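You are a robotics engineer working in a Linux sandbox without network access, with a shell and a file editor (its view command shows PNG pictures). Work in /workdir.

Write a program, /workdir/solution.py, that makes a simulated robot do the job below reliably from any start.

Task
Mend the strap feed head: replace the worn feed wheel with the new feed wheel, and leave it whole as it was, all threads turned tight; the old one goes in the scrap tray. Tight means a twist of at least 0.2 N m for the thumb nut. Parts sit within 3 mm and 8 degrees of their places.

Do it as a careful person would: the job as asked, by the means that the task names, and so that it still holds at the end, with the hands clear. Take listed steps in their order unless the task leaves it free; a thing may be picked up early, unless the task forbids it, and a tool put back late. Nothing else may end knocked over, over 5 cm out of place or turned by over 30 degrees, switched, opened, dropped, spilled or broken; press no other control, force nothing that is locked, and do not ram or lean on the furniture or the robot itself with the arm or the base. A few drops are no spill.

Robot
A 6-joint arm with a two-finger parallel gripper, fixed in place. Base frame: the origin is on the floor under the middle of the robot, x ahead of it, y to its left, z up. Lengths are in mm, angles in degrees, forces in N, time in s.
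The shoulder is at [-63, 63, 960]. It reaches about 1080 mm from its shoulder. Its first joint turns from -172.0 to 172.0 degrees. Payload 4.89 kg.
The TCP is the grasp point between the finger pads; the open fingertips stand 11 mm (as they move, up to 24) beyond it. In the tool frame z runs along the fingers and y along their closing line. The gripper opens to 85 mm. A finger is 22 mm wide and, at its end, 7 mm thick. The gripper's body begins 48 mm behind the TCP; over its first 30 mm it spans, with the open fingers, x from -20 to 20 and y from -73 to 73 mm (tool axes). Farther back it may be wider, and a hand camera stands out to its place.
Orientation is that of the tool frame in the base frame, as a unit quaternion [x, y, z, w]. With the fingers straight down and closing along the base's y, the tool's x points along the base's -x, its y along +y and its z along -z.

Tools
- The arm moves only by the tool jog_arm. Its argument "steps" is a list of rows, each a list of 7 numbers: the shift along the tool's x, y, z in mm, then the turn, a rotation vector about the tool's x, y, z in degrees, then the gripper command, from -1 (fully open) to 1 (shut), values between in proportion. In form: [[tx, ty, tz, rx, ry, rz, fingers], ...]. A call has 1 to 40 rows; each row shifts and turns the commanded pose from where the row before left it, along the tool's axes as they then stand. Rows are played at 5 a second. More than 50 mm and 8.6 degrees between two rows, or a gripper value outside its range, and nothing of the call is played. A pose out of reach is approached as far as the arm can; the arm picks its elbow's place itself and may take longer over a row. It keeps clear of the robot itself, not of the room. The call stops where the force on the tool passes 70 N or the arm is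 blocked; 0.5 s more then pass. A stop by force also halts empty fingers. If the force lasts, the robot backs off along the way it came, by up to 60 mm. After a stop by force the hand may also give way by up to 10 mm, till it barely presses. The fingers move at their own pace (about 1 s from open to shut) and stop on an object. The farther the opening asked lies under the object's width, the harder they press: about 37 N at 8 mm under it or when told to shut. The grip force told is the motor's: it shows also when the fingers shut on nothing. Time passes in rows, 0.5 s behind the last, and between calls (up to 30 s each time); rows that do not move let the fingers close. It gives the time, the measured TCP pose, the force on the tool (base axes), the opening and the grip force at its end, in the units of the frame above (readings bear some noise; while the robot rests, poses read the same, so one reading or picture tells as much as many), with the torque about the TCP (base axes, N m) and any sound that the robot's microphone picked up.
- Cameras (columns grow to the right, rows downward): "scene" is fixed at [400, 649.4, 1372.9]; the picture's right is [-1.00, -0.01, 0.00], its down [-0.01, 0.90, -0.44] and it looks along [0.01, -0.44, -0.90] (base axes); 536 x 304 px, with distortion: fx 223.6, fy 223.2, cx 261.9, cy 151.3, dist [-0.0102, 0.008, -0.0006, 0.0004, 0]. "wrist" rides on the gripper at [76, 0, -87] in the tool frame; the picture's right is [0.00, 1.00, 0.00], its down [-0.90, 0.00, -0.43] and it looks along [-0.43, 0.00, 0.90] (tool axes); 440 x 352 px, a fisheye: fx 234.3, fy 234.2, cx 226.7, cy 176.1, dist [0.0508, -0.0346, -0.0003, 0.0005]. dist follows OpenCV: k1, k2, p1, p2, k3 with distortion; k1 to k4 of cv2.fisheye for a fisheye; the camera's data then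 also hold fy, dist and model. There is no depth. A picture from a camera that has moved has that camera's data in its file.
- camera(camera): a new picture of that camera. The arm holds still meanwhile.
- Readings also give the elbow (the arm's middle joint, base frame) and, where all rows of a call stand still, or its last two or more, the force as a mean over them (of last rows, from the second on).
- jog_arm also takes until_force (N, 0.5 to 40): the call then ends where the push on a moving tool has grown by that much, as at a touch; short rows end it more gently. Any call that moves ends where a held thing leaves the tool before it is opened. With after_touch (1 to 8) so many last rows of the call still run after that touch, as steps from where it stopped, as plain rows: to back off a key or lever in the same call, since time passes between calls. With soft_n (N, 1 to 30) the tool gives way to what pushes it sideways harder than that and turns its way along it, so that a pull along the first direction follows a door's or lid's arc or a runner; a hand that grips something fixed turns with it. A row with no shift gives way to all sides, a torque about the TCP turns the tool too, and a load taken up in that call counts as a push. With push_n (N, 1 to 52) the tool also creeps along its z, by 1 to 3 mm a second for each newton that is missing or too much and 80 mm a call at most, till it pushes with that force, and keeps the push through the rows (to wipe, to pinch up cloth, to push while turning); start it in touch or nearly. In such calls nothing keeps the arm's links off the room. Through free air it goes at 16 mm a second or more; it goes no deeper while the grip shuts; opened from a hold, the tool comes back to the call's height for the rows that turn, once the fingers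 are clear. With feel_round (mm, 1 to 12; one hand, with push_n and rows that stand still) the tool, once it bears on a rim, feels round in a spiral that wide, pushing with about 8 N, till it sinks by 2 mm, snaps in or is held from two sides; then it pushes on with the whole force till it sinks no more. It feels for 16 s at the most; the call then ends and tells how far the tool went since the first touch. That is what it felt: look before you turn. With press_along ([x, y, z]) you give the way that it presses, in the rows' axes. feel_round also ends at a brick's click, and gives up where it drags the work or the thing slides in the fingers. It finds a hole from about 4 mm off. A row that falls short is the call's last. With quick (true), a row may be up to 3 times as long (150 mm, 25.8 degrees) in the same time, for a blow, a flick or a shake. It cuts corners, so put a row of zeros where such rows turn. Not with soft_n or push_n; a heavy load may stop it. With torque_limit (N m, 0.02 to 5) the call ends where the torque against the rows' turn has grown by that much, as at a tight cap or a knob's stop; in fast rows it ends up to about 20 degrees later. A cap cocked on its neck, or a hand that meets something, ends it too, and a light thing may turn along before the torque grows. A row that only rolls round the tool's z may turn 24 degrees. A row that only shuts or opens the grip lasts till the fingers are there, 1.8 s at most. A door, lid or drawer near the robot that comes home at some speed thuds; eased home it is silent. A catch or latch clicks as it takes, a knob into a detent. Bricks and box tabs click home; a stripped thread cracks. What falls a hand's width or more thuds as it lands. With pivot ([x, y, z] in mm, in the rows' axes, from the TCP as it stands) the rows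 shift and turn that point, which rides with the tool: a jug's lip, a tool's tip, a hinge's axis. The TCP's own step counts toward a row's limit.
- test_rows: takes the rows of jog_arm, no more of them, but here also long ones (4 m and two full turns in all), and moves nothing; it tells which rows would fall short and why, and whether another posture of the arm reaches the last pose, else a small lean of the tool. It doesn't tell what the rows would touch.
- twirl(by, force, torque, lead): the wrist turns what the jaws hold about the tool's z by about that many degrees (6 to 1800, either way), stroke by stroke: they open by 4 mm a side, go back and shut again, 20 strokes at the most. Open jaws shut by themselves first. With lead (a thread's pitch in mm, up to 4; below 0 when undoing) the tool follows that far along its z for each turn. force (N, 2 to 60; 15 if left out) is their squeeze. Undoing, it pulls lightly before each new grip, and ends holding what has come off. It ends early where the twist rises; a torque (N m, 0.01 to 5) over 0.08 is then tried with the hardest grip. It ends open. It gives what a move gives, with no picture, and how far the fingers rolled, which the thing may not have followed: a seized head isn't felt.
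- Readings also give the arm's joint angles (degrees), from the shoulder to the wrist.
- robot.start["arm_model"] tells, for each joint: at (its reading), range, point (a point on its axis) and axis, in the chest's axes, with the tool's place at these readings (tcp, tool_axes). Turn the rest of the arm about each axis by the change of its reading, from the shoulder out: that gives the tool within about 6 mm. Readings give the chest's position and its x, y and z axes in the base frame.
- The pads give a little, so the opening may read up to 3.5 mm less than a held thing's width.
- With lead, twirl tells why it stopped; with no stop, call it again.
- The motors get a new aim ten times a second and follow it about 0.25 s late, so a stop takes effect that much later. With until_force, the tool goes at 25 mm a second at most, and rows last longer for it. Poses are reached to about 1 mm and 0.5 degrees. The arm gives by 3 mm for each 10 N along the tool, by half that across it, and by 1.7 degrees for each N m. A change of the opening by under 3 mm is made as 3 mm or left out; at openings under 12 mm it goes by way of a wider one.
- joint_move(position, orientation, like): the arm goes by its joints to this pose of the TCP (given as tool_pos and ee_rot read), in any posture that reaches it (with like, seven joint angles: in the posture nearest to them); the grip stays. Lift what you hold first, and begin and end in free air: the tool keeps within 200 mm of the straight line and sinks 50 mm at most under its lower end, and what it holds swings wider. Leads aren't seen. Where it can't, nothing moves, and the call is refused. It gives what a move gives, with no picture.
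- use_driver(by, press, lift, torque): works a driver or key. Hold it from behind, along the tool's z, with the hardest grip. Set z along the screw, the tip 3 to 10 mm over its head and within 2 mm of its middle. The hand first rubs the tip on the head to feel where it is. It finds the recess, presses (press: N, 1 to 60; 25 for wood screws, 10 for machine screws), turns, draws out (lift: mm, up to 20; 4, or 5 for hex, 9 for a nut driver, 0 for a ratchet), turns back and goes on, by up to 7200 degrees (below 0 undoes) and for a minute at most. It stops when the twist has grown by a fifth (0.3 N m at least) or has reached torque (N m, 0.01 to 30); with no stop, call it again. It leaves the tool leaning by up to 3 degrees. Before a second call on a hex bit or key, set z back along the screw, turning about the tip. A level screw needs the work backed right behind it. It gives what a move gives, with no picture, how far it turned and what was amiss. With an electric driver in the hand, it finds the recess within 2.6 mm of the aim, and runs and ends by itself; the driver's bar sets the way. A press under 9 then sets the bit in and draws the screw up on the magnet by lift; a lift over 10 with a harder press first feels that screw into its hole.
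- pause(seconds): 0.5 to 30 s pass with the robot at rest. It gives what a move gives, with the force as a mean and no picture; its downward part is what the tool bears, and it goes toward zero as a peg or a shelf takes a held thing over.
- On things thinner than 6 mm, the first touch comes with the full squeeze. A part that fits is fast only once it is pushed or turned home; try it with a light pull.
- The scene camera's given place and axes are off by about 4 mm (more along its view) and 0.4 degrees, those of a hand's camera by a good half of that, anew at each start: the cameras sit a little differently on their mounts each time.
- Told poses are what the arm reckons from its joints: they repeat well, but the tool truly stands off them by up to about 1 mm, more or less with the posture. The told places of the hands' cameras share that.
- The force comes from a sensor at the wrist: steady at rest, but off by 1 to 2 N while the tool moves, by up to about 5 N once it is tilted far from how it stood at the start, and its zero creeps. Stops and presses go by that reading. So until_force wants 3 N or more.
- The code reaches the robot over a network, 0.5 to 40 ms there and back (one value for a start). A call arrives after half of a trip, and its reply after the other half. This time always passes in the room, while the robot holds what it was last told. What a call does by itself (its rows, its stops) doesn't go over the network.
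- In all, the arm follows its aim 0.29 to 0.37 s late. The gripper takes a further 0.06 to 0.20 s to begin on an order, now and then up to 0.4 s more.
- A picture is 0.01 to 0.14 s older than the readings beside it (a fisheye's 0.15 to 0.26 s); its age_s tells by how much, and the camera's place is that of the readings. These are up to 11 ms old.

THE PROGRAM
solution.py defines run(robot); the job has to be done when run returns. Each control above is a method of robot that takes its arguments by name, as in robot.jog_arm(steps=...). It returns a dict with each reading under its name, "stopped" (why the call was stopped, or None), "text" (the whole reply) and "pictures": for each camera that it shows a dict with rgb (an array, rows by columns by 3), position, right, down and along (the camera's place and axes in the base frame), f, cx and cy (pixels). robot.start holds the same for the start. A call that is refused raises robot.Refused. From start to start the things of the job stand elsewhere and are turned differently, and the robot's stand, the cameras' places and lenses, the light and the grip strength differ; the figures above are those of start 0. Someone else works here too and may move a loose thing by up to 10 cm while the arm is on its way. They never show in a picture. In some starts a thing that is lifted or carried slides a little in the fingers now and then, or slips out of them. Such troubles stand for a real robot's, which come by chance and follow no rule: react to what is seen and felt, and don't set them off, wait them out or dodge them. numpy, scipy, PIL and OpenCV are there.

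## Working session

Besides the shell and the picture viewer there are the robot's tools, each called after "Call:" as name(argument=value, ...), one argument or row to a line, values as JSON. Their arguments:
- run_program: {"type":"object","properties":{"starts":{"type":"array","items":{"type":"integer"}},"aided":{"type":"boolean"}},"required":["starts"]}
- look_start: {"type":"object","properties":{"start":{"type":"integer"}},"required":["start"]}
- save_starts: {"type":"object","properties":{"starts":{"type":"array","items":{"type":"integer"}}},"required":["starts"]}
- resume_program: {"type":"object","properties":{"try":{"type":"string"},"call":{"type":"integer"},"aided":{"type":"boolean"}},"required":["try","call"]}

Start 0 reads:
time_s: 0.0
tool_pos: [145.7, 459.8, 1064.1]
ee_rot: [0.0, 1.0, 0.0, 0.0]
ft_force: [0.0, 0.0, 0.0]
moment: [0.0, 0.0, 0.0]
finger_gap: 85.2
grasp_force: 0.1
joint angles: [62.8, -4.9, 0.0, 106.3, 101.3, 90.0, 62.8]
elbow: [37.1, -29.1, 1382.9]
chest position: [0.0, 0.2, 960.1]
chest axes: [[1.0, 0.0, 0.0], [0.0, 1.0, 0.0], [0.0, 0.0, 1.0]]
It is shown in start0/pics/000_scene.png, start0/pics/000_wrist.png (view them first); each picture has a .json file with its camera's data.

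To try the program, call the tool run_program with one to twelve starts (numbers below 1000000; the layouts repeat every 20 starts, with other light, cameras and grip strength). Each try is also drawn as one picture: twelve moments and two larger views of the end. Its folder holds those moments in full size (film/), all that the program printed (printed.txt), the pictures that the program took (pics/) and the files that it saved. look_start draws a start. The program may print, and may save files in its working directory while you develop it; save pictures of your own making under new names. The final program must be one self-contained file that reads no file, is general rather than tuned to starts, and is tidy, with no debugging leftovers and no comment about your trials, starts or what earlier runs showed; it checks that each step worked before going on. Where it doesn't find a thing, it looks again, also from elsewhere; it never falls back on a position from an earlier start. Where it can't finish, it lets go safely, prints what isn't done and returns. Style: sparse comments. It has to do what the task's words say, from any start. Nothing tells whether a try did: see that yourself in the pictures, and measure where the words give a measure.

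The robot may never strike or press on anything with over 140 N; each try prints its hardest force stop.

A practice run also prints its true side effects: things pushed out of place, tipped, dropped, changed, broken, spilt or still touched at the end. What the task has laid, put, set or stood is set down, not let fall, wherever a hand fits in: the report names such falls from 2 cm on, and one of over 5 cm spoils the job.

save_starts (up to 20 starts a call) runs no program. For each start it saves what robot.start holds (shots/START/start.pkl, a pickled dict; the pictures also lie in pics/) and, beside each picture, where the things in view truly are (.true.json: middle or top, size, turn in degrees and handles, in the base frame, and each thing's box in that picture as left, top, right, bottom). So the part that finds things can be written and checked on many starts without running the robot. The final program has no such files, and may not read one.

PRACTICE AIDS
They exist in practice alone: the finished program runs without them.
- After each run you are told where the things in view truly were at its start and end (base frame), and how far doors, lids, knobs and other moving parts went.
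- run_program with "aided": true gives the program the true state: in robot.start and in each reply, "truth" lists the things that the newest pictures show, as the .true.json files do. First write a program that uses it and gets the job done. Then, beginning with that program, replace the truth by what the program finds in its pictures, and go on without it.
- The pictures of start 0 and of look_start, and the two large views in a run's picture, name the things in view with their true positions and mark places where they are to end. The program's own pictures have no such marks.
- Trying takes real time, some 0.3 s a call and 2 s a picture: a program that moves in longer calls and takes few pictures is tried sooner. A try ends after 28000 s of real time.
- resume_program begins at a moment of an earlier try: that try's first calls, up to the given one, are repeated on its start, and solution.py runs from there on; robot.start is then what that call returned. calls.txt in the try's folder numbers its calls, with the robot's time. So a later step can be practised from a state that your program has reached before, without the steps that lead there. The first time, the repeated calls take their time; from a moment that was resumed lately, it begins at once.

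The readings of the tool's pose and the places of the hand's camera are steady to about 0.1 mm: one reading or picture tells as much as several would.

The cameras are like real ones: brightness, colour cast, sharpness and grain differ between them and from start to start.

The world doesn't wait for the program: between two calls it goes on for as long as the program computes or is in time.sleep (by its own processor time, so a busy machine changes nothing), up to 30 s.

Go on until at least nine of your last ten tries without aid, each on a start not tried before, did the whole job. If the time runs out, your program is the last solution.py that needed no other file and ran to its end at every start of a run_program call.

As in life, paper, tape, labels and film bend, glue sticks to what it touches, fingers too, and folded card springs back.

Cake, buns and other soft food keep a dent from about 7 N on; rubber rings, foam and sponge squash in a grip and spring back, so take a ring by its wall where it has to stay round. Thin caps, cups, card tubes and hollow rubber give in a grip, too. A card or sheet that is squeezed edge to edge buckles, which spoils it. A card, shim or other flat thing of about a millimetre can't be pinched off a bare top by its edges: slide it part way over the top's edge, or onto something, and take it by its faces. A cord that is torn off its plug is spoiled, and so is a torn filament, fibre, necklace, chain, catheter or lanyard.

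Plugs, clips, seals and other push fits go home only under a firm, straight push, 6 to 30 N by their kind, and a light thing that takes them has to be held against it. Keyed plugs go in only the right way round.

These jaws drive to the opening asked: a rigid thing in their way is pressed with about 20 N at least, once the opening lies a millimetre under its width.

```bash
cd /workdir; ls -laR . | head -50; cat start0/pics/*.json; nproc; python3 -V
```

```text
.:
total 16
drwxr-xr-x  4 agent agent 4096 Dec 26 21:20 .
drwxr-xr-x 22 root  root  4096 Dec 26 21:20 ..
drwxr-xr-x  2 agent agent 4096 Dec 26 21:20 pics
drwxr-xr-x  3 agent agent 4096 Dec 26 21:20 start0

./pics:
total 8
drwxr-xr-x 2 agent agent 4096 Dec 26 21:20 .
drwxr-xr-x 4 agent agent 4096 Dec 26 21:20 ..

./start0:
total 12
drwxr-xr-x 3 agent agent 4096 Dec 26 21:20 .
drwxr-xr-x 4 agent agent 4096 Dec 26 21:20 ..
drwxr-xr-x 2 agent agent 4096 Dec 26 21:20 pics

./start0/pics:
total 444
drwxr-xr-x 2 agent agent   4096 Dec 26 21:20 .
drwxr-xr-x 3 agent agent   4096 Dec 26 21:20 ..
-rw-r--r-- 1 agent agent    273 Jan  1  1970 000_scene.json
-rw-r--r-- 1 agent agent 229587 Jan  1  1970 000_scene.png
-rw-r--r-- 1 agent agent    268 Jan  1  1970 000_wrist.json
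-rw-r--r-- 1 agent agent 201657 Jan  1  1970 000_wrist.png
{"position": [400.0, 649.4, 1372.9], "right": [-0.9999, -0.012, 0.0], "down": [-0.0108, 0.8959, -0.4441], "along": [0.0053, -0.4441, -0.896], "f": 223.6, "cx": 261.9, "cy": 151.3, "fy": 223.2, "dist": [-0.0102, 0.008, -0.0006, 0.0004, 0], "model": "radial", "age_s": 0.046}{"position": [70.7, 459.2, 1150.3], "right": [0.0023, 1.0, -0.0003], "down": [0.903, -0.002, 0.4295], "along": [0.4295, -0.0012, -0.903], "f": 234.3, "cx": 226.7, "cy": 176.1, "fy": 234.2, "dist": [0.0508, -0.0346, -0.0003, 0.0005], "model": "fisheye", "age_s": 0.183}2
Python 3.13.15
```

View /workdir/start0/pics/000_scene.png

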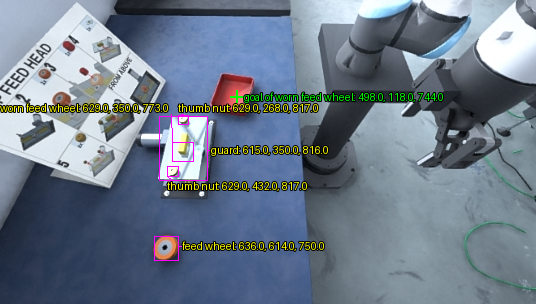

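View /workdir/start0/pics/000_wrist.png

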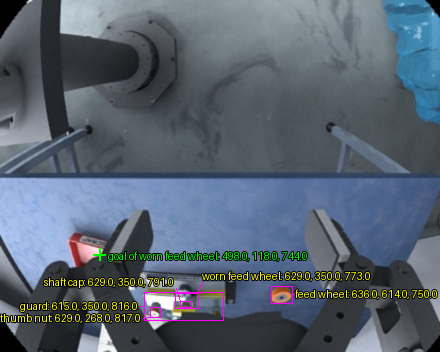

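Call:
save_starts(
  starts=[0,1,2,3,4,5,6,7,8,9,10,11,12,13,14,15,16,17,18,19],
)

```text
shots/0: start.pkl, pics/000_scene.true.json, pics/000_wrist.true.json
shots/1: start.pkl, pics/000_scene.true.json, pics/000_wrist.true.json
shots/2: start.pkl, pics/000_scene.true.json, pics/000_wrist.true.json
shots/3: start.pkl, pics/000_scene.true.json, pics/000_wrist.true.json
shots/4: start.pkl, pics/000_scene.true.json, pics/000_wrist.true.json
shots/5: start.pkl, pics/000_scene.true.json, pics/000_wrist.true.json
shots/6: start.pkl, pics/000_scene.true.json, pics/000_wrist.true.json
shots/7: start.pkl, pics/000_scene.true.json, pics/000_wrist.true.json
shots/8: start.pkl, pics/000_scene.true.json, pics/000_wrist.true.json
shots/9: start.pkl, pics/000_scene.true.json, pics/000_wrist.true.json
shots/10: start.pkl, pics/000_scene.true.json, pics/000_wrist.true.json
shots/11: start.pkl, pics/000_scene.true.json, pics/000_wrist.true.json
shots/12: start.pkl, pics/000_scene.true.json, pics/000_wrist.true.json
shots/13: start.pkl, pics/000_scene.true.json, pics/000_wrist.true.json
shots/14: start.pkl, pics/000_scene.true.json, pics/000_wrist.true.json
shots/15: start.pkl, pics/000_scene.true.json, pics/000_wrist.true.json
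shots/16: start.pkl, pics/000_scene.true.json, pics/000_wrist.true.json
shots/17: start.pkl, pics/000_scene.true.json, pics/000_wrist.true.json
shots/18: start.pkl, pics/000_scene.true.json, pics/000_wrist.true.json
shots/19: start.pkl, pics/000_scene.true.json, pics/000_wrist.true.json
```

Call:
look_start(
  start=1,
)

```text
time_s: 0.0
tool_pos: [400.2, 244.6, 1014.8]
ee_rot: [0.0, 1.0, 0.0, 0.0]
ft_force: [0.0, 0.0, 0.0]
moment: [0.0, 0.0, 0.0]
finger_gap: 85.2
grasp_force: 0.0
joint angles: [17.1, -10.3, 0.0, 118.3, 108.1, 90.0, 17.1]
elbow: [-15.1, -15.7, 1377.9]
chest position: [-0.0, -0.0, 960.0]
chest axes: [[1.0, 0.0, 0.0], [0.0, 1.0, 0.0], [0.0, 0.0, 1.0]]
pictures: runs/002_start1/pics/000_scene.png, runs/002_start1/pics/000_wrist.png
```

```bash
cd /workdir; ls shots/0 shots/0/pics; cat shots/0/pics/000_scene.true.json; echo; cat shots/0/pics/000_wrist.true.json; python3 -c "
import pickle
d=pickle.load(open('shots/0/start.pkl','rb'))
for k,v in d.items():
    if k=='pictures':
        for c,p in v.items(): print(c,{a:(b if a!='rgb' else b.shape) for a,b in p.items()})
    else: print(k,v)
"
```

```text
shots/0:
pics
start.pkl

shots/0/pics:
000_scene.json
000_scene.png
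000_scene.true.json
000_wrist.json
000_wrist.png
000_wrist.true.json
{"time_s": 0.0, "things": [{"name": "feed wheel", "centre": [636.0, 614.0, 750.0], "size": [56.0, 56.0, 20.0], "yaw": 87.0, "tilt": 0, "foot_top_z": [740.0, 760.0], "box": [154, 236, 178, 260]}, {"name": "guard", "centre": [615.0, 350.0, 816.0], "size": [200.0, 108.0, 25.0], "yaw": -90.0, "tilt": 0, "foot_top_z": [804.0, 829.0], "box": [159, 116, 207, 180]}, {"name": "shaft cap", "centre": [629.0, 350.0, 791.0], "size": [26.0, 26.0, 16.0], "yaw": -90.0, "tilt": 0, "foot_top_z": [783.0, 800.0]}, {"name": "thumb nut", "centre": [629.0, 432.0, 817.0], "size": [26.0, 26.0, 16.0], "yaw": -90.0, "tilt": 0, "foot_top_z": [809.0, 825.0], "box": [167, 166, 178, 176]}, {"name": "thumb nut", "centre": [629.0, 268.0, 817.0], "size": [26.0, 26.0, 16.0], "yaw": -90.0, "tilt": 0, "foot_top_z": [809.0, 825.0], "box": [178, 115, 188, 124]}, {"name": "worn feed wheel", "centre": [629.0, 350.0, 773.0], "size": [56.0, 56.0, 20.0], "yaw": -90.0, "tilt": 0, "foot_top_z": [763.0, 783.0], "box": [172, 142, 193, 161]}, {"name": "scrap tray", "top": [498.0, 118.0, 744.0], "size": [144.0, 114.0], "yaw": -100.0}]}
{"time_s": 0.0, "things": [{"name": "feed wheel", "centre": [636.0, 614.0, 750.0], "size": [56.0, 56.0, 20.0], "yaw": 87.0, "tilt": 0, "foot_top_z": [740.0, 760.0], "box": [271, 286, 292, 303]}, {"name": "guard", "centre": [615.0, 350.0, 816.0], "size": [200.0, 108.0, 25.0], "yaw": -90.0, "tilt": 0, "foot_top_z": [804.0, 829.0], "box": [144, 292, 223, 320]}, {"name": "shaft cap", "centre": [629.0, 350.0, 791.0], "size": [26.0, 26.0, 16.0], "yaw": -90.0, "tilt": 0, "foot_top_z": [783.0, 800.0], "box": [180, 301, 191, 307]}, {"name": "thumb nut", "centre": [629.0, 432.0, 817.0], "size": [26.0, 26.0, 16.0], "yaw": -90.0, "tilt":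 0, "foot_top_z": [809.0, 825.0]}, {"name": "thumb nut", "centre": [629.0, 268.0, 817.0], "size": [26.0, 26.0, 16.0], "yaw": -90.0, "tilt": 0, "foot_top_z": [809.0, 825.0], "box": [150, 307, 160, 317]}, {"name": "worn feed wheel", "centre": [629.0, 350.0, 773.0], "size": [56.0, 56.0, 20.0], "yaw": -90.0, "tilt": 0, "foot_top_z": [763.0, 783.0], "box": [175, 293, 198, 308]}, {"name": "scrap tray", "top": [498.0, 118.0, 744.0], "size": [144.0, 114.0], "yaw": -100.0}]}stopped None
text time_s: 0.0
tool_pos: [145.7, 459.8, 1064.1]
ee_rot: [0.0, 1.0, 0.0, 0.0]
ft_force: [0.0, 0.0, 0.0]
moment: [0.0, 0.0, 0.0]
finger_gap: 85.2
grasp_force: 0.1
joint angles: [62.8, -4.9, 0.0, 106.3, 101.3, 90.0, 62.8]
elbow: [37.1, -29.1, 1382.9]
chest position: [0.0, 0.2, 960.1]
chest axes: [[1.0, 0.0, 0.0], [0.0, 1.0, 0.0], [0.0, 0.0, 1.0]]
time_s 0.0
tool_pos [145.7, 459.8, 1064.1]
ee_rot [0.0, 1.0, 0.0, 0.0]
ft_force [0.0, 0.0, 0.0]
moment [0.0, 0.0, 0.0]
finger_gap 85.2
grasp_force 0.1
joint angles [62.8, -4.9, 0.0, 106.3, 101.3, 90.0, 62.8]
elbow [37.1, -29.1, 1382.9]
chest position [0.0, 0.2, 960.1]
chest axes [[1.0, 0.0, 0.0], [0.0, 1.0, 0.0], [0.0, 0.0, 1.0]]
scene {'position': array([ 400. ,  649.4, 1372.9]), 'right': array([-0.9999, -0.012 ,  0.    ]), 'down': array([-0.0108,  0.8959, -0.4441]), 'along': array([ 0.0053, -0.4441, -0.896 ]), 'f': 223.6, 'cx': 261.9, 'cy': 151.3, 'fy': 223.2, 'dist': array([-0.0102,  0.008 , -0.0006,  0.0004,  0.    ]), 'model': 'radial', 'age_s': 0.046, 'rgb': (304, 536, 3)}
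wrist {'position': array([  70.7,  459.2, 1150.3]), 'right': array([ 2.3e-03,  1.0e+00, -3.0e-04]), 'down': array([ 0.903 , -0.002 ,  0.4295]), 'along': array([ 0.4295, -0.0012, -0.903 ]), 'f': 234.3, 'cx': 226.7, 'cy': 176.1, 'fy': 234.2, 'dist': array([ 0.0508, -0.0346, -0.0003,  0.0005]), 'model': 'fisheye', 'age_s': 0.183, 'rgb': (352, 440, 3)}
arm_model {'at': [62.78, -4.91, 0.0, 106.27, 101.32, 90.0, 62.82], 'range': [[-170.0, 170.0], [-95.0, 112.0], [0.0, 0.0], [2.0, 164.0], [-66.0, 273.0], [-170.0, 170.0], [-175.0, 175.0]], 'point': [[60.0, 0.0, 0.0], [-62.7, 63.1, 0.0], [-62.7, 63.1, 0.0], [37.1, -29.1, 423.4], [213.0, 312.6, 346.2], [100.0, 370.7, 346.2], [145.7, 459.6, 246.1]], 'axis': [[0.0, 0.0, 1.0], [-0.8892, 0.4575, 0.0], [0.0, 0.0, 0.0], [-0.8892, 0.4575, 0.0], [0.8892, -0.4575, 0.0], [-0.4575, -0.8892, 0.0008], [-0.0003, -0.0008, -1.0]], 'slides': [False, False, False, False, False, False, False], 'tcp': [145.7, 459.4, 104.1], 'tool_axes': [[-1.0, 0.0008, 0.0003], [0.0008, 1.0, -0.0008], [-0.0003, -0.0008, -1.0]]}
```

```bash
cd /workdir; mkdir -p dev; python3 -c "
import pickle,numpy as np,cv2
for cam,cols in (('scene',3),('wrist',4)):
  ims=[pickle.load(open(f'shots/{i}/start.pkl','rb'))['pictures'][cam]['rgb'] for i in range(20)]
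  print([i.shape for i in ims])
  for part in range(2):
    sub=ims[part*10:part*10+10]
    h=max(i.shape[0] for i in sub);w=max(i.shape[1] for i in sub)
    rows=(len(sub)+cols-1)//cols
    M=np.zeros((rows*h,cols*w,3),np.uint8)
    for k,im in enumerate(sub):
        im=im.copy();cv2.putText(im,str(part*10+k),(5,20),0,0.7,(255,255,0),2)
        M[k//cols*h:k//cols*h+im.shape[0],k%cols*w:k%cols*w+im.shape[1]]=im
    cv2.imwrite(f'dev/m_{cam}{part}.png',M[...,::-1])
im=pickle.load(open(f'shots/0/start.pkl','rb'))['pictures']['scene']['rgb']
cv2.imwrite('dev/s0.png',cv2.resize(im[:,:300,::-1],None,fx=4,fy=4,interpolation=cv2.INTER_CUBIC))
"
```

```text
[(304, 536, 3), (304, 536, 3), (304, 536, 3), (304, 536, 3), (304, 536, 3), (304, 536, 3), (304, 536, 3), (304, 536, 3), (304, 536, 3), (304, 536, 3), (304, 536, 3), (304, 536, 3), (304, 536, 3), (304, 536, 3), (304, 536, 3), (304, 536, 3), (304, 536, 3), (304, 536, 3), (304, 536, 3), (304, 536, 3)]
[(352, 440, 3), (352, 440, 3), (352, 440, 3), (352, 440, 3), (352, 440, 3), (352, 440, 3), (352, 440, 3), (352, 440, 3), (352, 440, 3), (352, 440, 3), (352, 440, 3), (352, 440, 3), (352, 440, 3), (352, 440, 3), (352, 440, 3), (352, 440, 3), (352, 440, 3), (352, 440, 3), (352, 440, 3), (352, 440, 3)]
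```

View /workdir/dev/m_scene0.png

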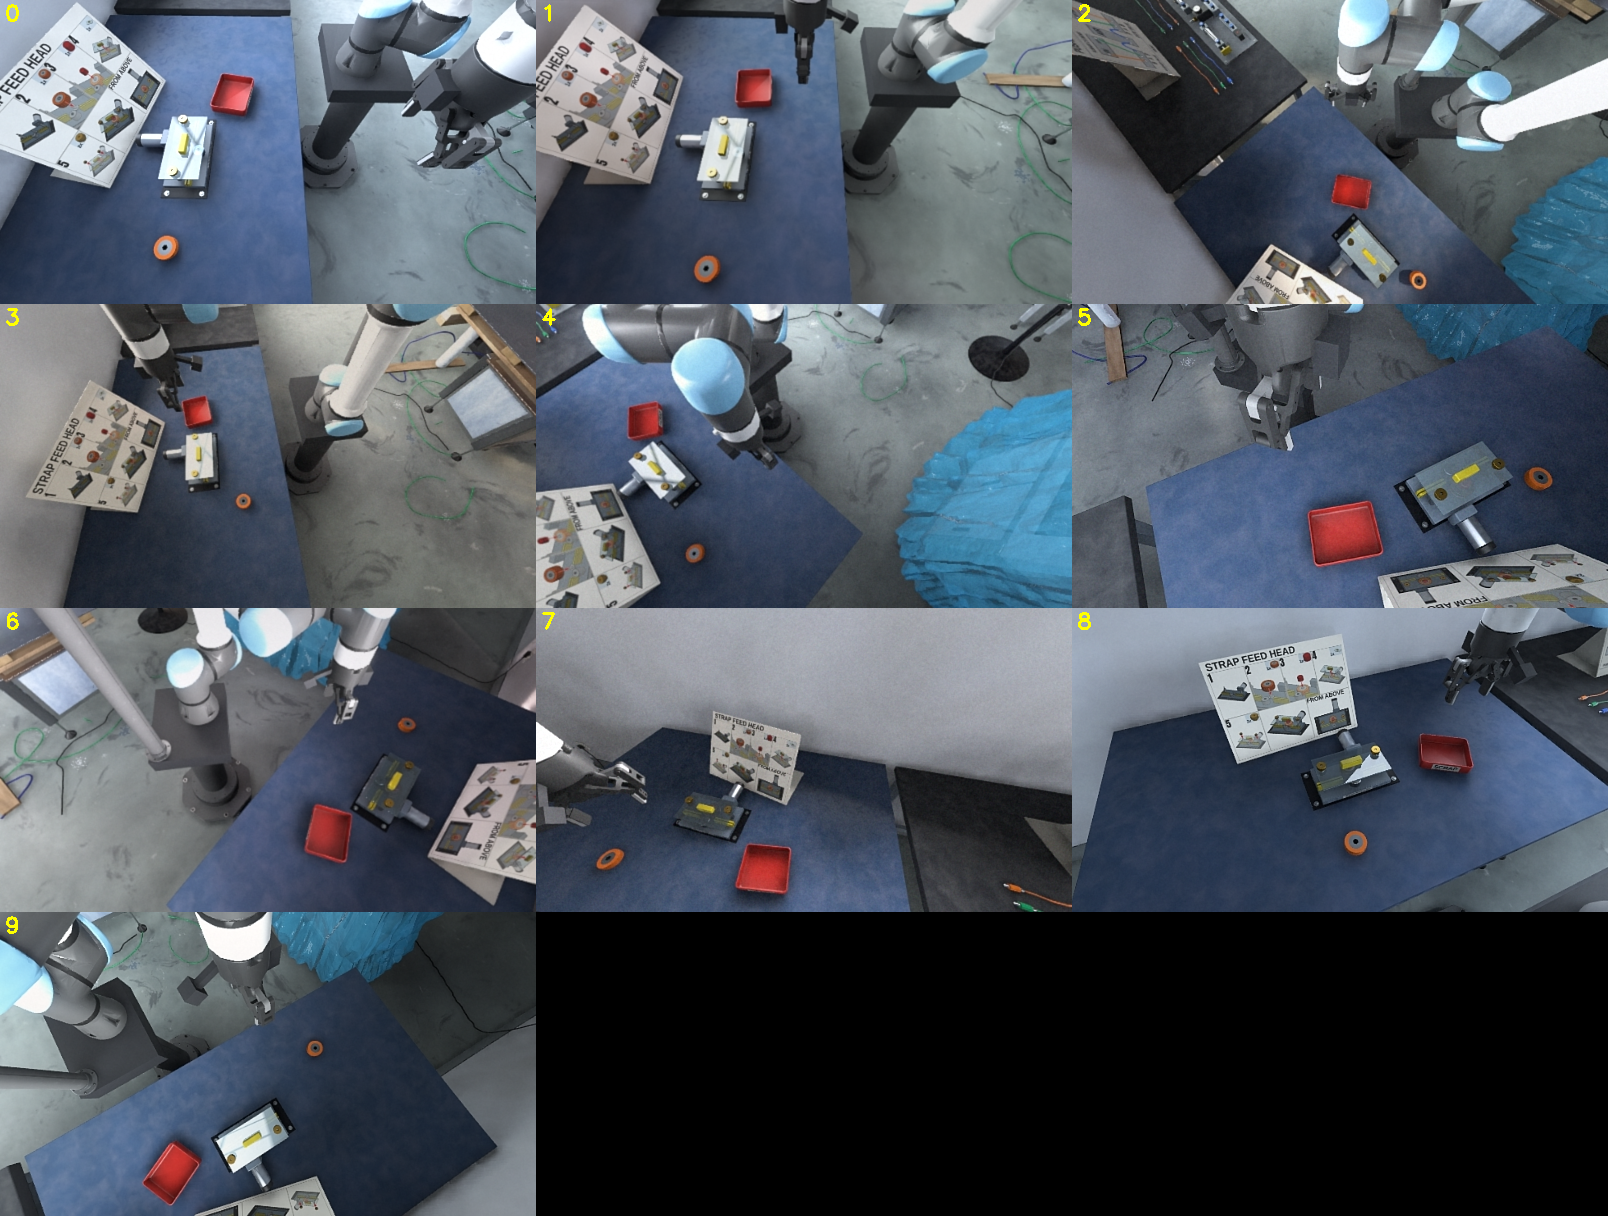

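View /workdir/dev/m_scene1.png

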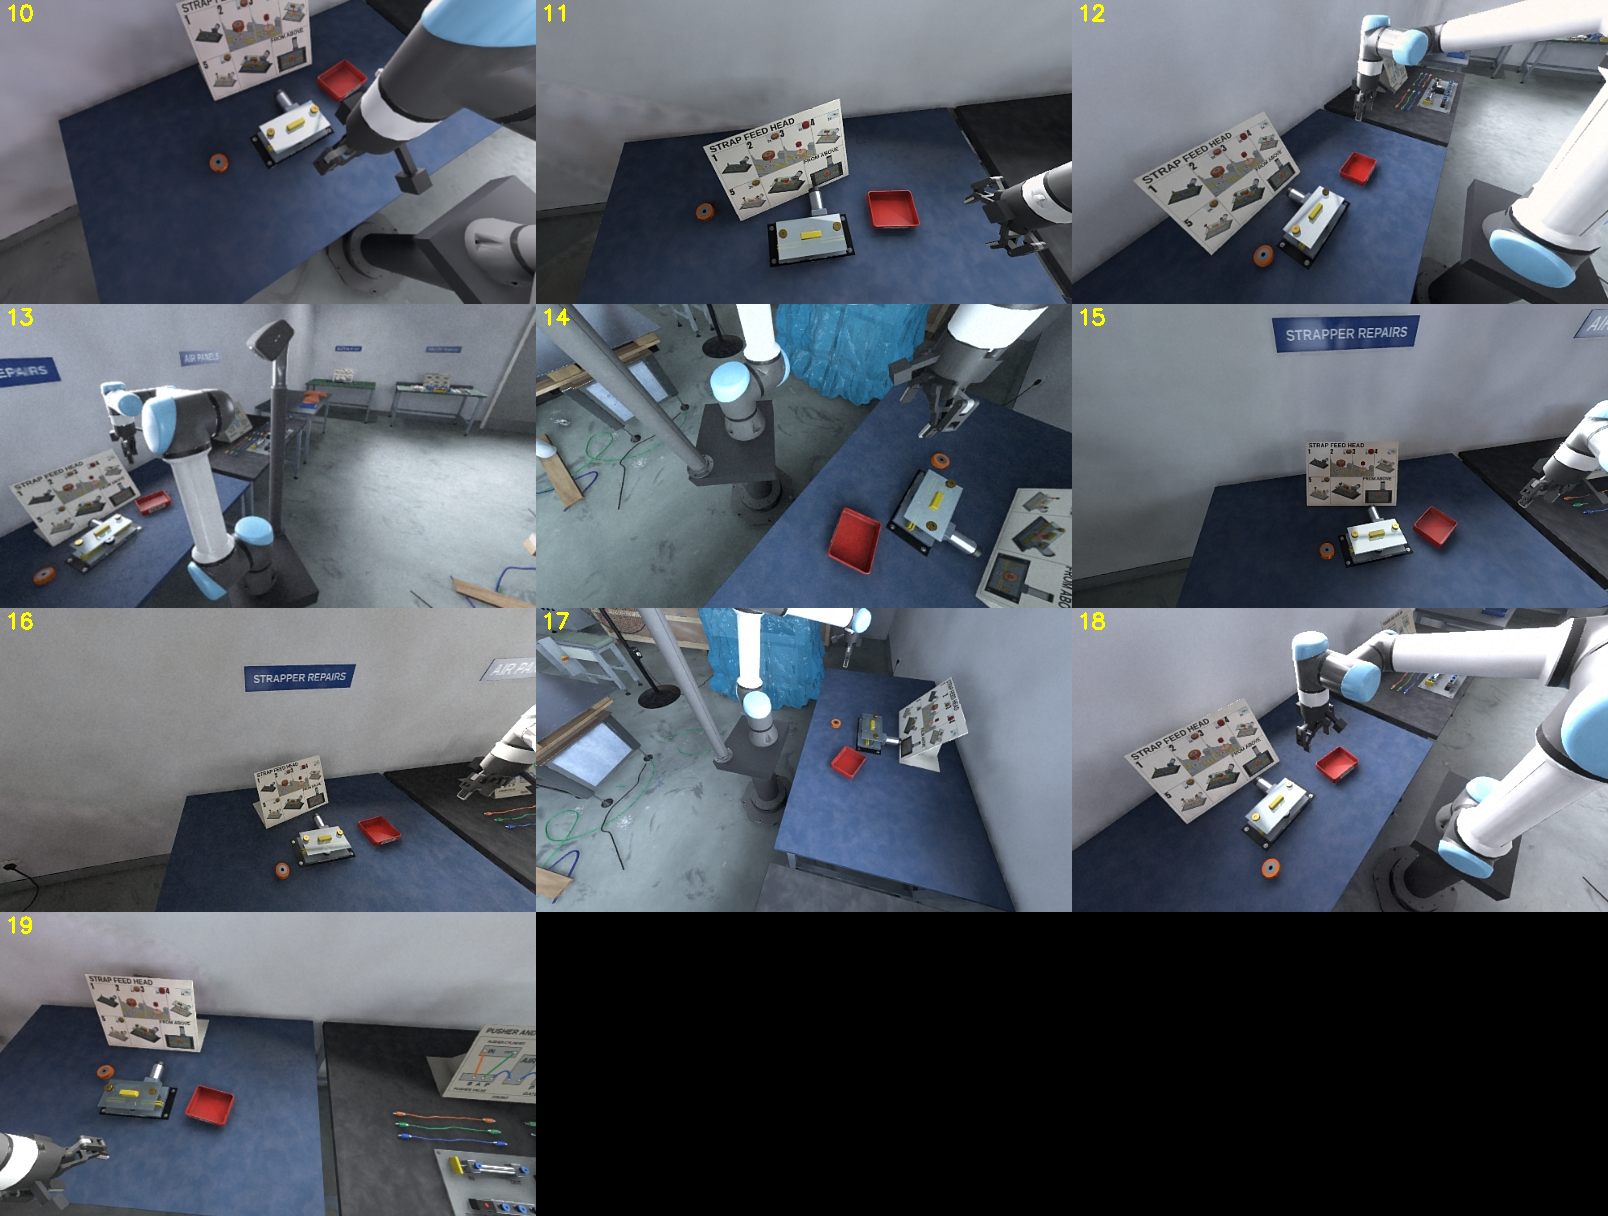

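View /workdir/dev/s0.png

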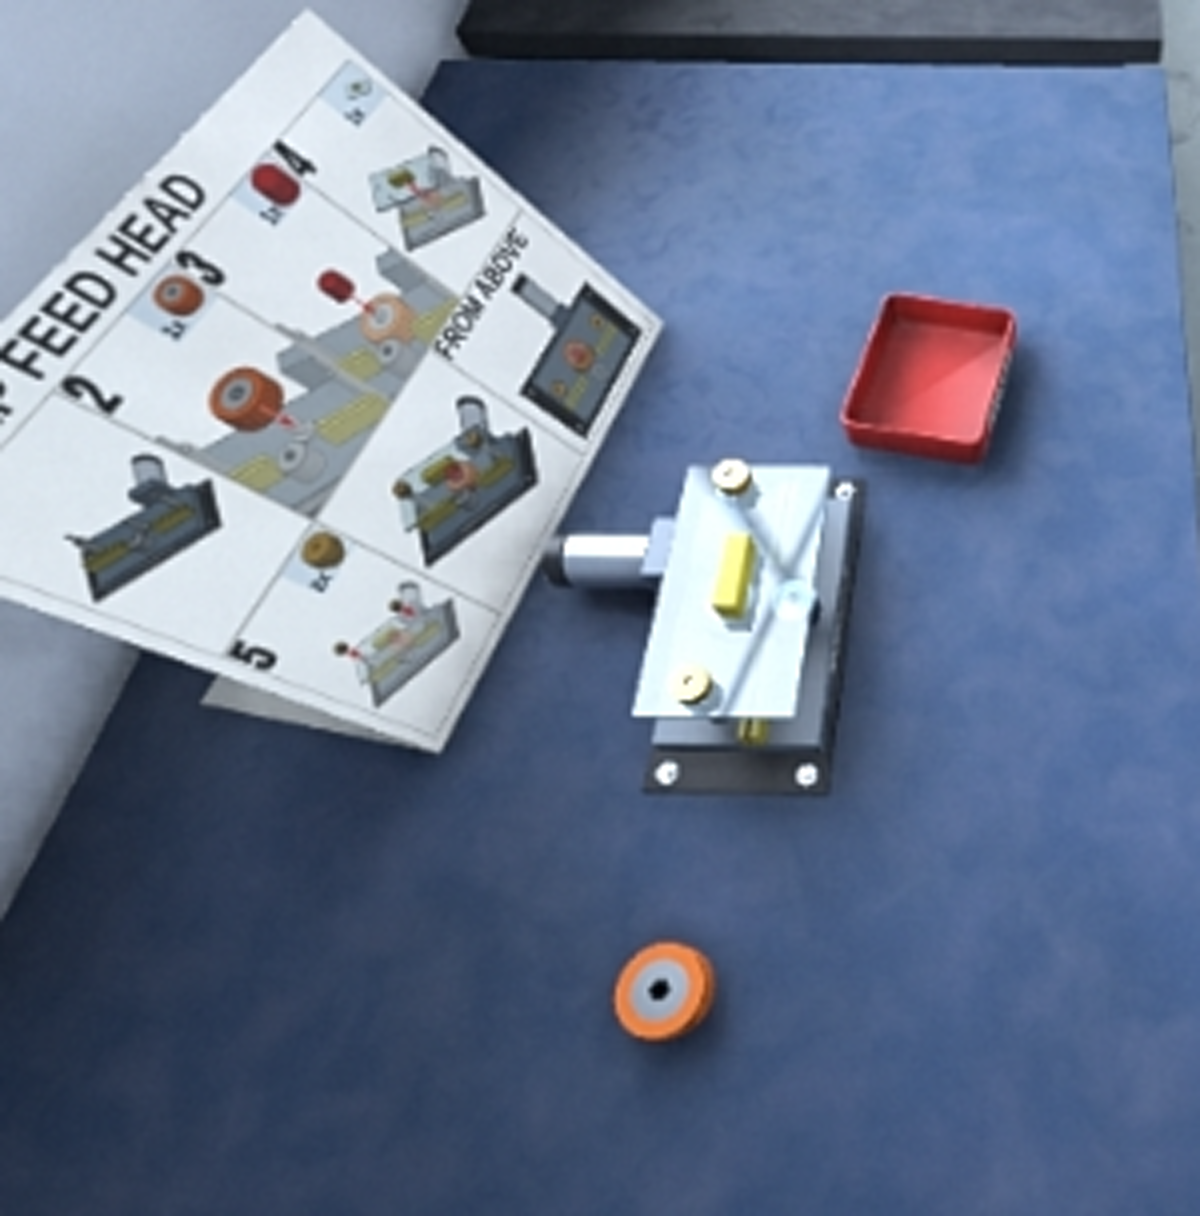

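```bash
cd /workdir; python3 -c "
import pickle,json
for i in range(20):
    d=pickle.load(open(f'shots/{i}/start.pkl','rb'))
    print('==',i,d['tool_pos'],d['ee_rot'],d['chest position'],d['pictures']['scene']['position'],d['joint angles'])
    T={}
    for c in ('scene','wrist'):
      for t in json.load(open(f'shots/{i}/pics/000_{c}.true.json'))['things']:
        t.pop('box',None);T[str(t)]=t
    for t in T.values(): print('   ',t['name'],t.get('centre',t.get('top')),t['size'],t['yaw'],t.get('foot_top_z',''))
"
```

```text
== 0 [145.7, 459.8, 1064.1] [0.0, 1.0, 0.0, 0.0] [0.0, 0.2, 960.1] [ 400.   649.4 1372.9] [62.8, -4.9, 0.0, 106.3, 101.3, 90.0, 62.8]
    feed wheel [636.0, 614.0, 750.0] [56.0, 56.0, 20.0] 87.0 [740.0, 760.0]
    guard [615.0, 350.0, 816.0] [200.0, 108.0, 25.0] -90.0 [804.0, 829.0]
    shaft cap [629.0, 350.0, 791.0] [26.0, 26.0, 16.0] -90.0 [783.0, 800.0]
    thumb nut [629.0, 432.0, 817.0] [26.0, 26.0, 16.0] -90.0 [809.0, 825.0]
    thumb nut [629.0, 268.0, 817.0] [26.0, 26.0, 16.0] -90.0 [809.0, 825.0]
    worn feed wheel [629.0, 350.0, 773.0] [56.0, 56.0, 20.0] -90.0 [763.0, 783.0]
    scrap tray [498.0, 118.0, 744.0] [144.0, 114.0] -100.0 
== 1 [400.2, 244.6, 1014.8] [0.0, 1.0, 0.0, 0.0] [-0.0, -0.0, 960.0] [ 400.   649.4 1373. ] [17.1, -10.3, 0.0, 118.3, 108.1, 90.0, 17.1]
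    feed wheel [618.0, 654.0, 750.0] [56.0, 56.0, 20.0] -19.0 [740.0, 760.0]
    guard [615.0, 350.0, 816.0] [200.0, 108.0, 25.0] -90.0 [804.0, 829.0]
    shaft cap [629.0, 350.0, 791.0] [26.0, 26.0, 16.0] -90.0 [783.0, 800.0]
    thumb nut [629.0, 432.0, 817.0] [26.0, 26.0, 16.0] -90.0 [809.0, 825.0]
    thumb nut [629.0, 268.0, 817.0] [26.0, 26.0, 16.0] -90.0 [809.0, 825.0]
    worn feed wheel [629.0, 350.0, 773.0] [56.0, 56.0, 20.0] -90.0 [763.0, 783.0]
    scrap tray [570.0, 81.0, 744.0] [144.0, 114.0] -85.0 
    scrap tray [570.0, 81.0, 757.0] [150.0, 120.0, 35.0] -85.0 [740.0, 775.0]
== 2 [137.6, -463.0, 1016.6] [0.0, 1.0, 0.0, 0.0] [-0.1, 0.2, 960.1] [ 399.8 -500.  1532.9] [-97.1, -2.9, 0.0, 111.6, 108.7, 90.0, -97.1]
    feed wheel [748.0, -160.0, 750.0] [56.0, 56.0, 20.0] -82.0 [740.0, 760.0]
    guard [647.0, -364.0, 816.0] [200.0, 108.0, 25.0] -135.0 [804.0, 829.0]
    shaft cap [657.0, -374.0, 791.0] [26.0, 26.0, 16.0] -135.0 [783.0, 800.0]
    thumb nut [715.0, -316.0, 817.0] [26.0, 26.0, 16.0] -135.0 [809.0, 825.0]
    thumb nut [599.0, -432.0, 817.0] [26.0, 26.0, 16.0] -135.0 [809.0, 825.0]
    worn feed wheel [657.0, -374.0, 773.0] [56.0, 56.0, 20.0] -135.0 [763.0, 783.0]
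    scrap tray [416.0, -425.0, 744.0] [144.0, 114.0] -100.0 
    scrap tray [416.0, -425.0, 757.0] [150.0, 120.0, 35.0] -100.0 [740.0, 775.0]
== 3 [585.5, 91.9, 1095.7] [0.0, 1.0, 0.0, 0.0] [0.0, 0.0, 960.0] [ 400.   499.5 1533. ] [-4.6, 3.7, 0.0, 93.1, 96.8, 90.0, -4.6]
    feed wheel [458.0, 351.0, 750.0] [56.0, 56.0, 20.0] 122.0 [740.0, 760.0]
    guard [615.0, 150.0, 816.0] [200.0, 108.0, 25.0] -90.0 [804.0, 829.0]
    shaft cap [629.0, 150.0, 791.0] [26.0, 26.0, 16.0] -90.0 [783.0, 800.0]
    thumb nut [629.0, 232.0, 817.0] [26.0, 26.0, 16.0] -90.0 [809.0, 825.0]
    thumb nut [629.0, 68.0, 817.0] [26.0, 26.0, 16.0] -90.0 [809.0, 825.0]
    worn feed wheel [629.0, 150.0, 773.0] [56.0, 56.0, 20.0] -90.0 [763.0, 783.0]
    scrap tray [636.0, -105.0, 744.0] [144.0, 114.0] -81.0 
    scrap tray [636.0, -105.0, 757.0] [150.0, 120.0, 35.0] -81.0 [740.0, 775.0]
    leaflet [932.0, 111.0, 873.0] [420.0, 193.0, 265.0] -101.0 [740.0, 1005.0]
== 4 [350.0, 458.8, 1050.8] [-0.001, 1.0, 0.0, 0.0] [0.1, -0.0, 960.0] [ 399.7  649.8 1532.9] [43.4, 6.0, 0.0, 97.2, 103.2, 90.0, 43.3]
    feed wheel [718.0, 459.0, 750.0] [56.0, 56.0, 20.0] -155.0 [740.0, 760.0]
    guard [615.0, 150.0, 816.0] [200.0, 108.0, 25.0] -90.0 [804.0, 829.0]
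    shaft cap [629.0, 150.0, 791.0] [26.0, 26.0, 16.0] -90.0 [783.0, 800.0]
    thumb nut [629.0, 232.0, 817.0] [26.0, 26.0, 16.0] -90.0 [809.0, 825.0]
    thumb nut [629.0, 68.0, 817.0] [26.0, 26.0, 16.0] -90.0 [809.0, 825.0]
    worn feed wheel [629.0, 150.0, 773.0] [56.0, 56.0, 20.0] -90.0 [763.0, 783.0]
    scrap tray [539.0, -91.0, 744.0] [144.0, 114.0] -124.0 
== 5 [299.7, -480.1, 1115.1] [0.0, 1.0, 0.001, -0.001] [-0.0, 0.0, 960.0] [ 399.8 -649.5 1373. ] [-77.9, 3.9, 0.0, 89.9, 93.8, 90.1, -77.9]
    feed wheel [813.0, -244.0, 750.0] [56.0, 56.0, 20.0] 88.0 [740.0, 760.0]
    guard [612.0, -329.0, 816.0] [200.0, 108.0, 25.0] -135.0 [804.0, 829.0]
    shaft cap [622.0, -338.0, 791.0] [26.0, 26.0, 16.0] -135.0 [783.0, 800.0]
    thumb nut [680.0, -280.0, 817.0] [26.0, 26.0, 16.0] -135.0 [809.0, 825.0]
    thumb nut [564.0, -396.0, 817.0] [26.0, 26.0, 16.0] -135.0 [809.0, 825.0]
    worn feed wheel [622.0, -338.0, 773.0] [56.0, 56.0, 20.0] -135.0 [763.0, 783.0]
    scrap tray [388.0, -531.0, 744.0] [144.0, 114.0] -151.0 
    scrap tray [388.0, -531.0, 757.0] [150.0, 120.0, 35.0] -151.0 [740.0, 775.0]
== 6 [458.1, -256.2, 1050.3] [0.0, 1.0, 0.0, 0.0] [0.0, 0.0, 960.2] [ 220.1 -649.4 1533. ] [-49.2, -3.6, 0.0, 107.2, 103.6, 90.0, -49.2]
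    feed wheel [867.0, -150.0, 750.0] [56.0, 56.0, 20.0] -155.0 [740.0, 760.0]
    guard [682.0, -400.0, 816.0] [200.0, 108.0, 25.0] -135.0 [804.0, 829.0]
    shaft cap [692.0, -409.0, 791.0] [26.0, 26.0, 16.0] -135.0 [783.0, 800.0]
    thumb nut [750.0, -351.0, 817.0] [26.0, 26.0, 16.0] -135.0 [809.0, 825.0]
    thumb nut [634.0, -467.0, 817.0] [26.0, 26.0, 16.0] -135.0 [809.0, 825.0]
    worn feed wheel [692.0, -409.0, 773.0] [56.0, 56.0, 20.0] -135.0 [763.0, 783.0]
    scrap tray [446.0, -518.0, 744.0] [144.0, 114.0] -115.0 
    scrap tray [446.0, -518.0, 757.0] [150.0, 120.0, 35.0] -115.0 [740.0, 775.0]
== 7 [560.3, -260.9, 1059.9] [-0.001, 1.0, -0.001, 0.0] [-0.0, -0.0, 959.9] [ 220.8 -500.5 1373.2] [-41.2, 8.7, 0.0, 92.8, 101.6, 90.1, -41.3]
    feed wheel [669.0, -47.0, 750.0] [56.0, 56.0, 20.0] -47.0 [740.0, 760.0]
    guard [647.0, -364.0, 816.0] [200.0, 108.0, 25.0] -135.0 [804.0, 829.0]
    thumb nut [715.0, -316.0, 817.0] [26.0, 26.0, 16.0] -135.0 [809.0, 825.0]
    thumb nut [599.0, -432.0, 817.0] [26.0, 26.0, 16.0] -135.0 [809.0, 825.0]
    worn feed wheel [657.0, -374.0, 773.0] [56.0, 56.0, 20.0] -135.0 [763.0, 783.0]
    scrap tray [379.0, -474.0, 744.0] [144.0, 114.0] -126.0 
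    scrap tray [379.0, -474.0, 757.0] [150.0, 120.0, 35.0] -126.0 [740.0, 775.0]
== 8 [557.8, 54.2, 1021.7] [0.0, 1.0, 0.0, 0.0] [-0.1, -0.1, 960.3] [ 220.7  499.7 1373.1] [-9.3, 1.3, 0.0, 106.7, 108.0, 90.0, -9.3]
    feed wheel [424.0, 365.0, 750.0] [56.0, 56.0, 20.0] -36.0 [740.0, 760.0]
    guard [615.0, 300.0, 816.0] [200.0, 108.0, 25.0] -90.0 [804.0, 829.0]
    thumb nut [629.0, 382.0, 817.0] [26.0, 26.0, 16.0] -90.0 [809.0, 825.0]
    thumb nut [629.0, 218.0, 817.0] [26.0, 26.0, 16.0] -90.0 [809.0, 825.0]
    worn feed wheel [629.0, 300.0, 773.0] [56.0, 56.0, 20.0] -90.0 [763.0, 783.0]
    scrap tray [588.0, -10.0, 744.0] [144.0, 114.0] -120.0 
    scrap tray [588.0, -10.0, 757.0] [150.0, 120.0, 35.0] -120.0 [740.0, 775.0]
== 9 [470.6, -337.6, 1059.4] [0.0, 1.0, 0.0, 0.0] [0.0, 0.2, 959.9] [ 400.1 -499.8 1372.9] [-54.0, 4.2, 0.0, 98.0, 102.2, 90.0, -54.0]
    feed wheel [653.0, -472.0, 750.0] [56.0, 56.0, 20.0] 149.0 [740.0, 760.0]
    guard [300.0, -615.0, 816.0] [200.0, 108.0, 25.0] 180.0 [804.0, 829.0]
    shaft cap [300.0, -629.0, 791.0] [26.0, 26.0, 16.0] 180.0 [783.0, 800.0]
    thumb nut [382.0, -629.0, 817.0] [26.0, 26.0, 16.0] -180.0 [809.0, 825.0]
    thumb nut [218.0, -629.0, 817.0] [26.0, 26.0, 16.0] -180.0 [809.0, 825.0]
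    worn feed wheel [300.0, -629.0, 773.0] [56.0, 56.0, 20.0] -180.0 [763.0, 783.0]
    scrap tray [16.0, -575.0, 744.0] [144.0, 114.0] -155.0 
== 10 [432.7, 301.0, 1020.4] [0.0, 1.0, 0.0, 0.0] [0.1, 0.2, 959.9] [ 400.4  499.8 1373. ] [22.7, -1.7, 0.0, 109.9, 108.2, 90.0, 22.6]
    feed wheel [647.0, 515.0, 750.0] [56.0, 56.0, 20.0] 153.0 [740.0, 760.0]
    guard [615.0, 250.0, 816.0] [200.0, 108.0, 25.0] -90.0 [804.0, 829.0]
    thumb nut [629.0, 332.0, 817.0] [26.0, 26.0, 16.0] -90.0 [809.0, 825.0]
    thumb nut [629.0, 168.0, 817.0] [26.0, 26.0, 16.0] -90.0 [809.0, 825.0]
    worn feed wheel [629.0, 250.0, 773.0] [56.0, 56.0, 20.0] -90.0 [763.0, 783.0]
    scrap tray [709.0, -34.0, 744.0] [144.0, 114.0] -83.0 
== 11 [-12.0, -560.5, 1017.3] [0.0, 1.0, 0.0, 0.0] [-0.0, -0.1, 960.0] [ 399.9 -500.6 1533. ] [-111.0, 10.2, 0.0, 97.5, 107.7, 90.0, -111.0]
    feed wheel [692.0, -749.0, 750.0] [56.0, 56.0, 20.0] -166.0 [740.0, 760.0]
    guard [350.0, -615.0, 816.0] [200.0, 108.0, 25.0] 180.0 [804.0, 829.0]
    shaft cap [350.0, -629.0, 791.0] [26.0, 26.0, 16.0] 180.0 [783.0, 800.0]
    thumb nut [432.0, -629.0, 817.0] [26.0, 26.0, 16.0] 180.0 [809.0, 825.0]
    thumb nut [268.0, -629.0, 817.0] [26.0, 26.0, 16.0] 180.0 [809.0, 825.0]
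    worn feed wheel [350.0, -629.0, 773.0] [56.0, 56.0, 20.0] 180.0 [763.0, 783.0]
    scrap tray [61.0, -671.0, 744.0] [144.0, 114.0] 174.0 
    scrap tray [61.0, -671.0, 757.0] [150.0, 120.0, 35.0] 174.0 [740.0, 775.0]
== 12 [623.6, -95.6, 1017.2] [0.0, 1.0, -0.001, 0.0] [0.1, -0.1, 960.2] [ 400.5  499.2 1373.3] [-23.2, 11.1, 0.0, 96.4, 107.5, 90.0, -23.2]
    feed wheel [688.0, 427.0, 750.0] [56.0, 56.0, 20.0] 105.0 [740.0, 760.0]
    guard [615.0, 250.0, 816.0] [200.0, 108.0, 25.0] -90.0 [804.0, 829.0]
    shaft cap [629.0, 250.0, 791.0] [26.0, 26.0, 16.0] -90.0 [783.0, 800.0]
    thumb nut [629.0, 332.0, 817.0] [26.0, 26.0, 16.0] -90.0 [809.0, 825.0]
    thumb nut [629.0, 168.0, 817.0] [26.0, 26.0, 16.0] -90.0 [809.0, 825.0]
    worn feed wheel [629.0, 250.0, 773.0] [56.0, 56.0, 20.0] -90.0 [763.0, 783.0]
    scrap tray [602.0, -56.0, 744.0] [144.0, 114.0] -88.0 
    scrap tray [602.0, -56.0, 757.0] [150.0, 120.0, 35.0] -88.0 [740.0, 775.0]
== 13 [436.5, -471.4, 1103.7] [0.0, 1.0, 0.0, 0.0] [-0.0, -0.0, 960.0] [ 219.7  499.  1533.6] [-64.3, 13.2, 0.0, 80.9, 94.1, 90.0, -64.3]
    feed wheel [791.0, -295.0, 750.0] [56.0, 56.0, 20.0] -14.0 [740.0, 760.0]
    guard [612.0, -399.0, 816.0] [200.0, 108.0, 25.0] -135.0 [804.0, 829.0]
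    shaft cap [622.0, -409.0, 791.0] [26.0, 26.0, 16.0] -135.0 [783.0, 800.0]
    thumb nut [680.0, -351.0, 817.0] [26.0, 26.0, 16.0] -135.0 [809.0, 825.0]
    thumb nut [564.0, -467.0, 817.0] [26.0, 26.0, 16.0] -135.0 [809.0, 825.0]
    worn feed wheel [622.0, -409.0, 773.0] [56.0, 56.0, 20.0] -135.0 [763.0, 783.0]
    scrap tray [434.0, -615.0, 744.0] [144.0, 114.0] -159.0 
    scrap tray [434.0, -615.0, 757.0] [150.0, 120.0, 35.0] -159.0 [740.0, 775.0]
    leaflet [733.0, -670.0, 873.0] [420.0, 193.0, 265.0] -139.0 [740.0, 1005.0]
== 14 [475.7, -257.5, 1094.2] [0.0, 1.0, 0.0, 0.0] [0.2, -0.0, 960.0] [ 220.  -499.3 1373.1] [-47.7, -2.5, 0.0, 99.7, 97.1, 90.0, -47.7]
    feed wheel [783.0, -200.0, 750.0] [56.0, 56.0, 20.0] -97.0 [740.0, 760.0]
    guard [647.0, -364.0, 816.0] [200.0, 108.0, 25.0] -135.0 [804.0, 829.0]
    shaft cap [657.0, -374.0, 791.0] [26.0, 26.0, 16.0] -135.0 [783.0, 800.0]
    thumb nut [715.0, -316.0, 817.0] [26.0, 26.0, 16.0] -135.0 [809.0, 825.0]
    thumb nut [599.0, -432.0, 817.0] [26.0, 26.0, 16.0] -135.0 [809.0, 825.0]
    worn feed wheel [657.0, -374.0, 773.0] [56.0, 56.0, 20.0] -135.0 [763.0, 783.0]
    scrap tray [394.0, -439.0, 744.0] [144.0, 114.0] -121.0 
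    scrap tray [394.0, -439.0, 757.0] [150.0, 120.0, 35.0] -121.0 [740.0, 775.0]
== 15 [487.2, -168.8, 1053.2] [0.0, 1.0, -0.001, 0.0] [0.2, -0.0, 959.9] [ 221.   499.8 1533.4] [-38.5, -5.8, 0.0, 108.7, 102.9, 90.0, -38.5]
    feed wheel [623.0, 441.0, 750.0] [56.0, 56.0, 20.0] 114.0 [740.0, 760.0]
    guard [615.0, 250.0, 816.0] [200.0, 108.0, 25.0] -90.0 [804.0, 829.0]
    shaft cap [629.0, 250.0, 791.0] [26.0, 26.0, 16.0] -90.0 [783.0, 800.0]
    thumb nut [629.0, 332.0, 817.0] [26.0, 26.0, 16.0] -90.0 [809.0, 825.0]
    thumb nut [629.0, 168.0, 817.0] [26.0, 26.0, 16.0] -90.0 [809.0, 825.0]
    worn feed wheel [629.0, 250.0, 773.0] [56.0, 56.0, 20.0] -90.0 [763.0, 783.0]
    scrap tray [630.0, -25.0, 744.0] [144.0, 114.0] -60.0 
    scrap tray [630.0, -25.0, 757.0] [150.0, 120.0, 35.0] -60.0 [740.0, 775.0]
== 16 [521.1, -292.8, 1106.4] [0.0, 1.0, 0.0, 0.0] [-0.0, -0.0, 960.0] [ 221.   499.9 1533.5] [-46.6, 5.3, 0.0, 89.8, 95.1, 90.0, -46.6]
    feed wheel [548.0, 360.0, 750.0] [56.0, 56.0, 20.0] 91.0 [740.0, 760.0]
    guard [615.0, 150.0, 816.0] [200.0, 108.0, 25.0] -90.0 [804.0, 829.0]
    shaft cap [629.0, 150.0, 791.0] [26.0, 26.0, 16.0] -90.0 [783.0, 800.0]
    thumb nut [629.0, 232.0, 817.0] [26.0, 26.0, 16.0] -90.0 [809.0, 825.0]
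    thumb nut [629.0, 68.0, 817.0] [26.0, 26.0, 16.0] -90.0 [809.0, 825.0]
    worn feed wheel [629.0, 150.0, 773.0] [56.0, 56.0, 20.0] -90.0 [763.0, 783.0]
    scrap tray [642.0, -167.0, 744.0] [144.0, 114.0] -85.0 
    scrap tray [642.0, -167.0, 757.0] [150.0, 120.0, 35.0] -85.0 [740.0, 775.0]
== 17 [409.9, 449.4, 1021.8] [0.0, 1.0, 0.0, 0.0] [-0.0, -0.1, 960.1] [ 399.8 -649.3 1533.1] [38.5, 10.6, 0.0, 96.2, 106.8, 90.0, 38.5]
    feed wheel [420.0, 242.0, 750.0] [56.0, 56.0, 20.0] 51.0 [740.0, 760.0]
    guard [615.0, 200.0, 816.0] [200.0, 108.0, 25.0] -90.0 [804.0, 829.0]
    shaft cap [629.0, 200.0, 791.0] [26.0, 26.0, 16.0] -90.0 [783.0, 800.0]
    thumb nut [629.0, 118.0, 817.0] [26.0, 26.0, 16.0] -90.0 [809.0, 825.0]
    worn feed wheel [629.0, 200.0, 773.0] [56.0, 56.0, 20.0] -90.0 [763.0, 783.0]
    scrap tray [514.0, -34.0, 744.0] [144.0, 114.0] -115.0 
== 18 [544.0, 134.8, 1039.5] [0.0, 1.0, 0.0, 0.0] [-0.0, -0.0, 960.0] [ 220.5  499.3 1533.1] [0.1, 0.8, 0.0, 104.5, 105.3, 90.0, 0.1]
    feed wheel [494.0, 463.0, 750.0] [56.0, 56.0, 20.0] -78.0 [740.0, 760.0]
    guard [615.0, 300.0, 816.0] [200.0, 108.0, 25.0] -90.0 [804.0, 829.0]
    thumb nut [629.0, 382.0, 817.0] [26.0, 26.0, 16.0] -90.0 [809.0, 825.0]
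    thumb nut [629.0, 218.0, 817.0] [26.0, 26.0, 16.0] -90.0 [809.0, 825.0]
    worn feed wheel [629.0, 300.0, 773.0] [56.0, 56.0, 20.0] -90.0 [763.0, 783.0]
    scrap tray [566.0, -5.0, 744.0] [144.0, 114.0] -100.0 
    scrap tray [566.0, -5.0, 757.0] [150.0, 120.0, 35.0] -100.0 [740.0, 775.0]
== 19 [499.6, -223.9, 1015.3] [0.0, 1.0, 0.0, 0.0] [0.0, 0.1, 960.0] [ 220.5 -500.4 1533.1] [-42.8, 0.5, 0.0, 108.5, 109.1, 90.0, -42.8]
    feed wheel [960.0, -276.0, 750.0] [56.0, 56.0, 20.0] -26.0 [740.0, 760.0]
    guard [753.0, -329.0, 816.0] [200.0, 108.0, 25.0] -135.0 [804.0, 829.0]
    shaft cap [763.0, -338.0, 791.0] [26.0, 26.0, 16.0] -135.0 [783.0, 800.0]
    thumb nut [821.0, -280.0, 817.0] [26.0, 26.0, 16.0] -135.0 [809.0, 825.0]
    thumb nut [705.0, -396.0, 817.0] [26.0, 26.0, 16.0] -135.0 [809.0, 825.0]
    worn feed wheel [763.0, -338.0, 773.0] [56.0, 56.0, 20.0] -135.0 [763.0, 783.0]
    scrap tray [549.0, -530.0, 744.0] [144.0, 114.0] -147.0 
    scrap tray [549.0, -530.0, 757.0] [150.0, 120.0, 35.0] -147.0 [740.0, 775.0]
```

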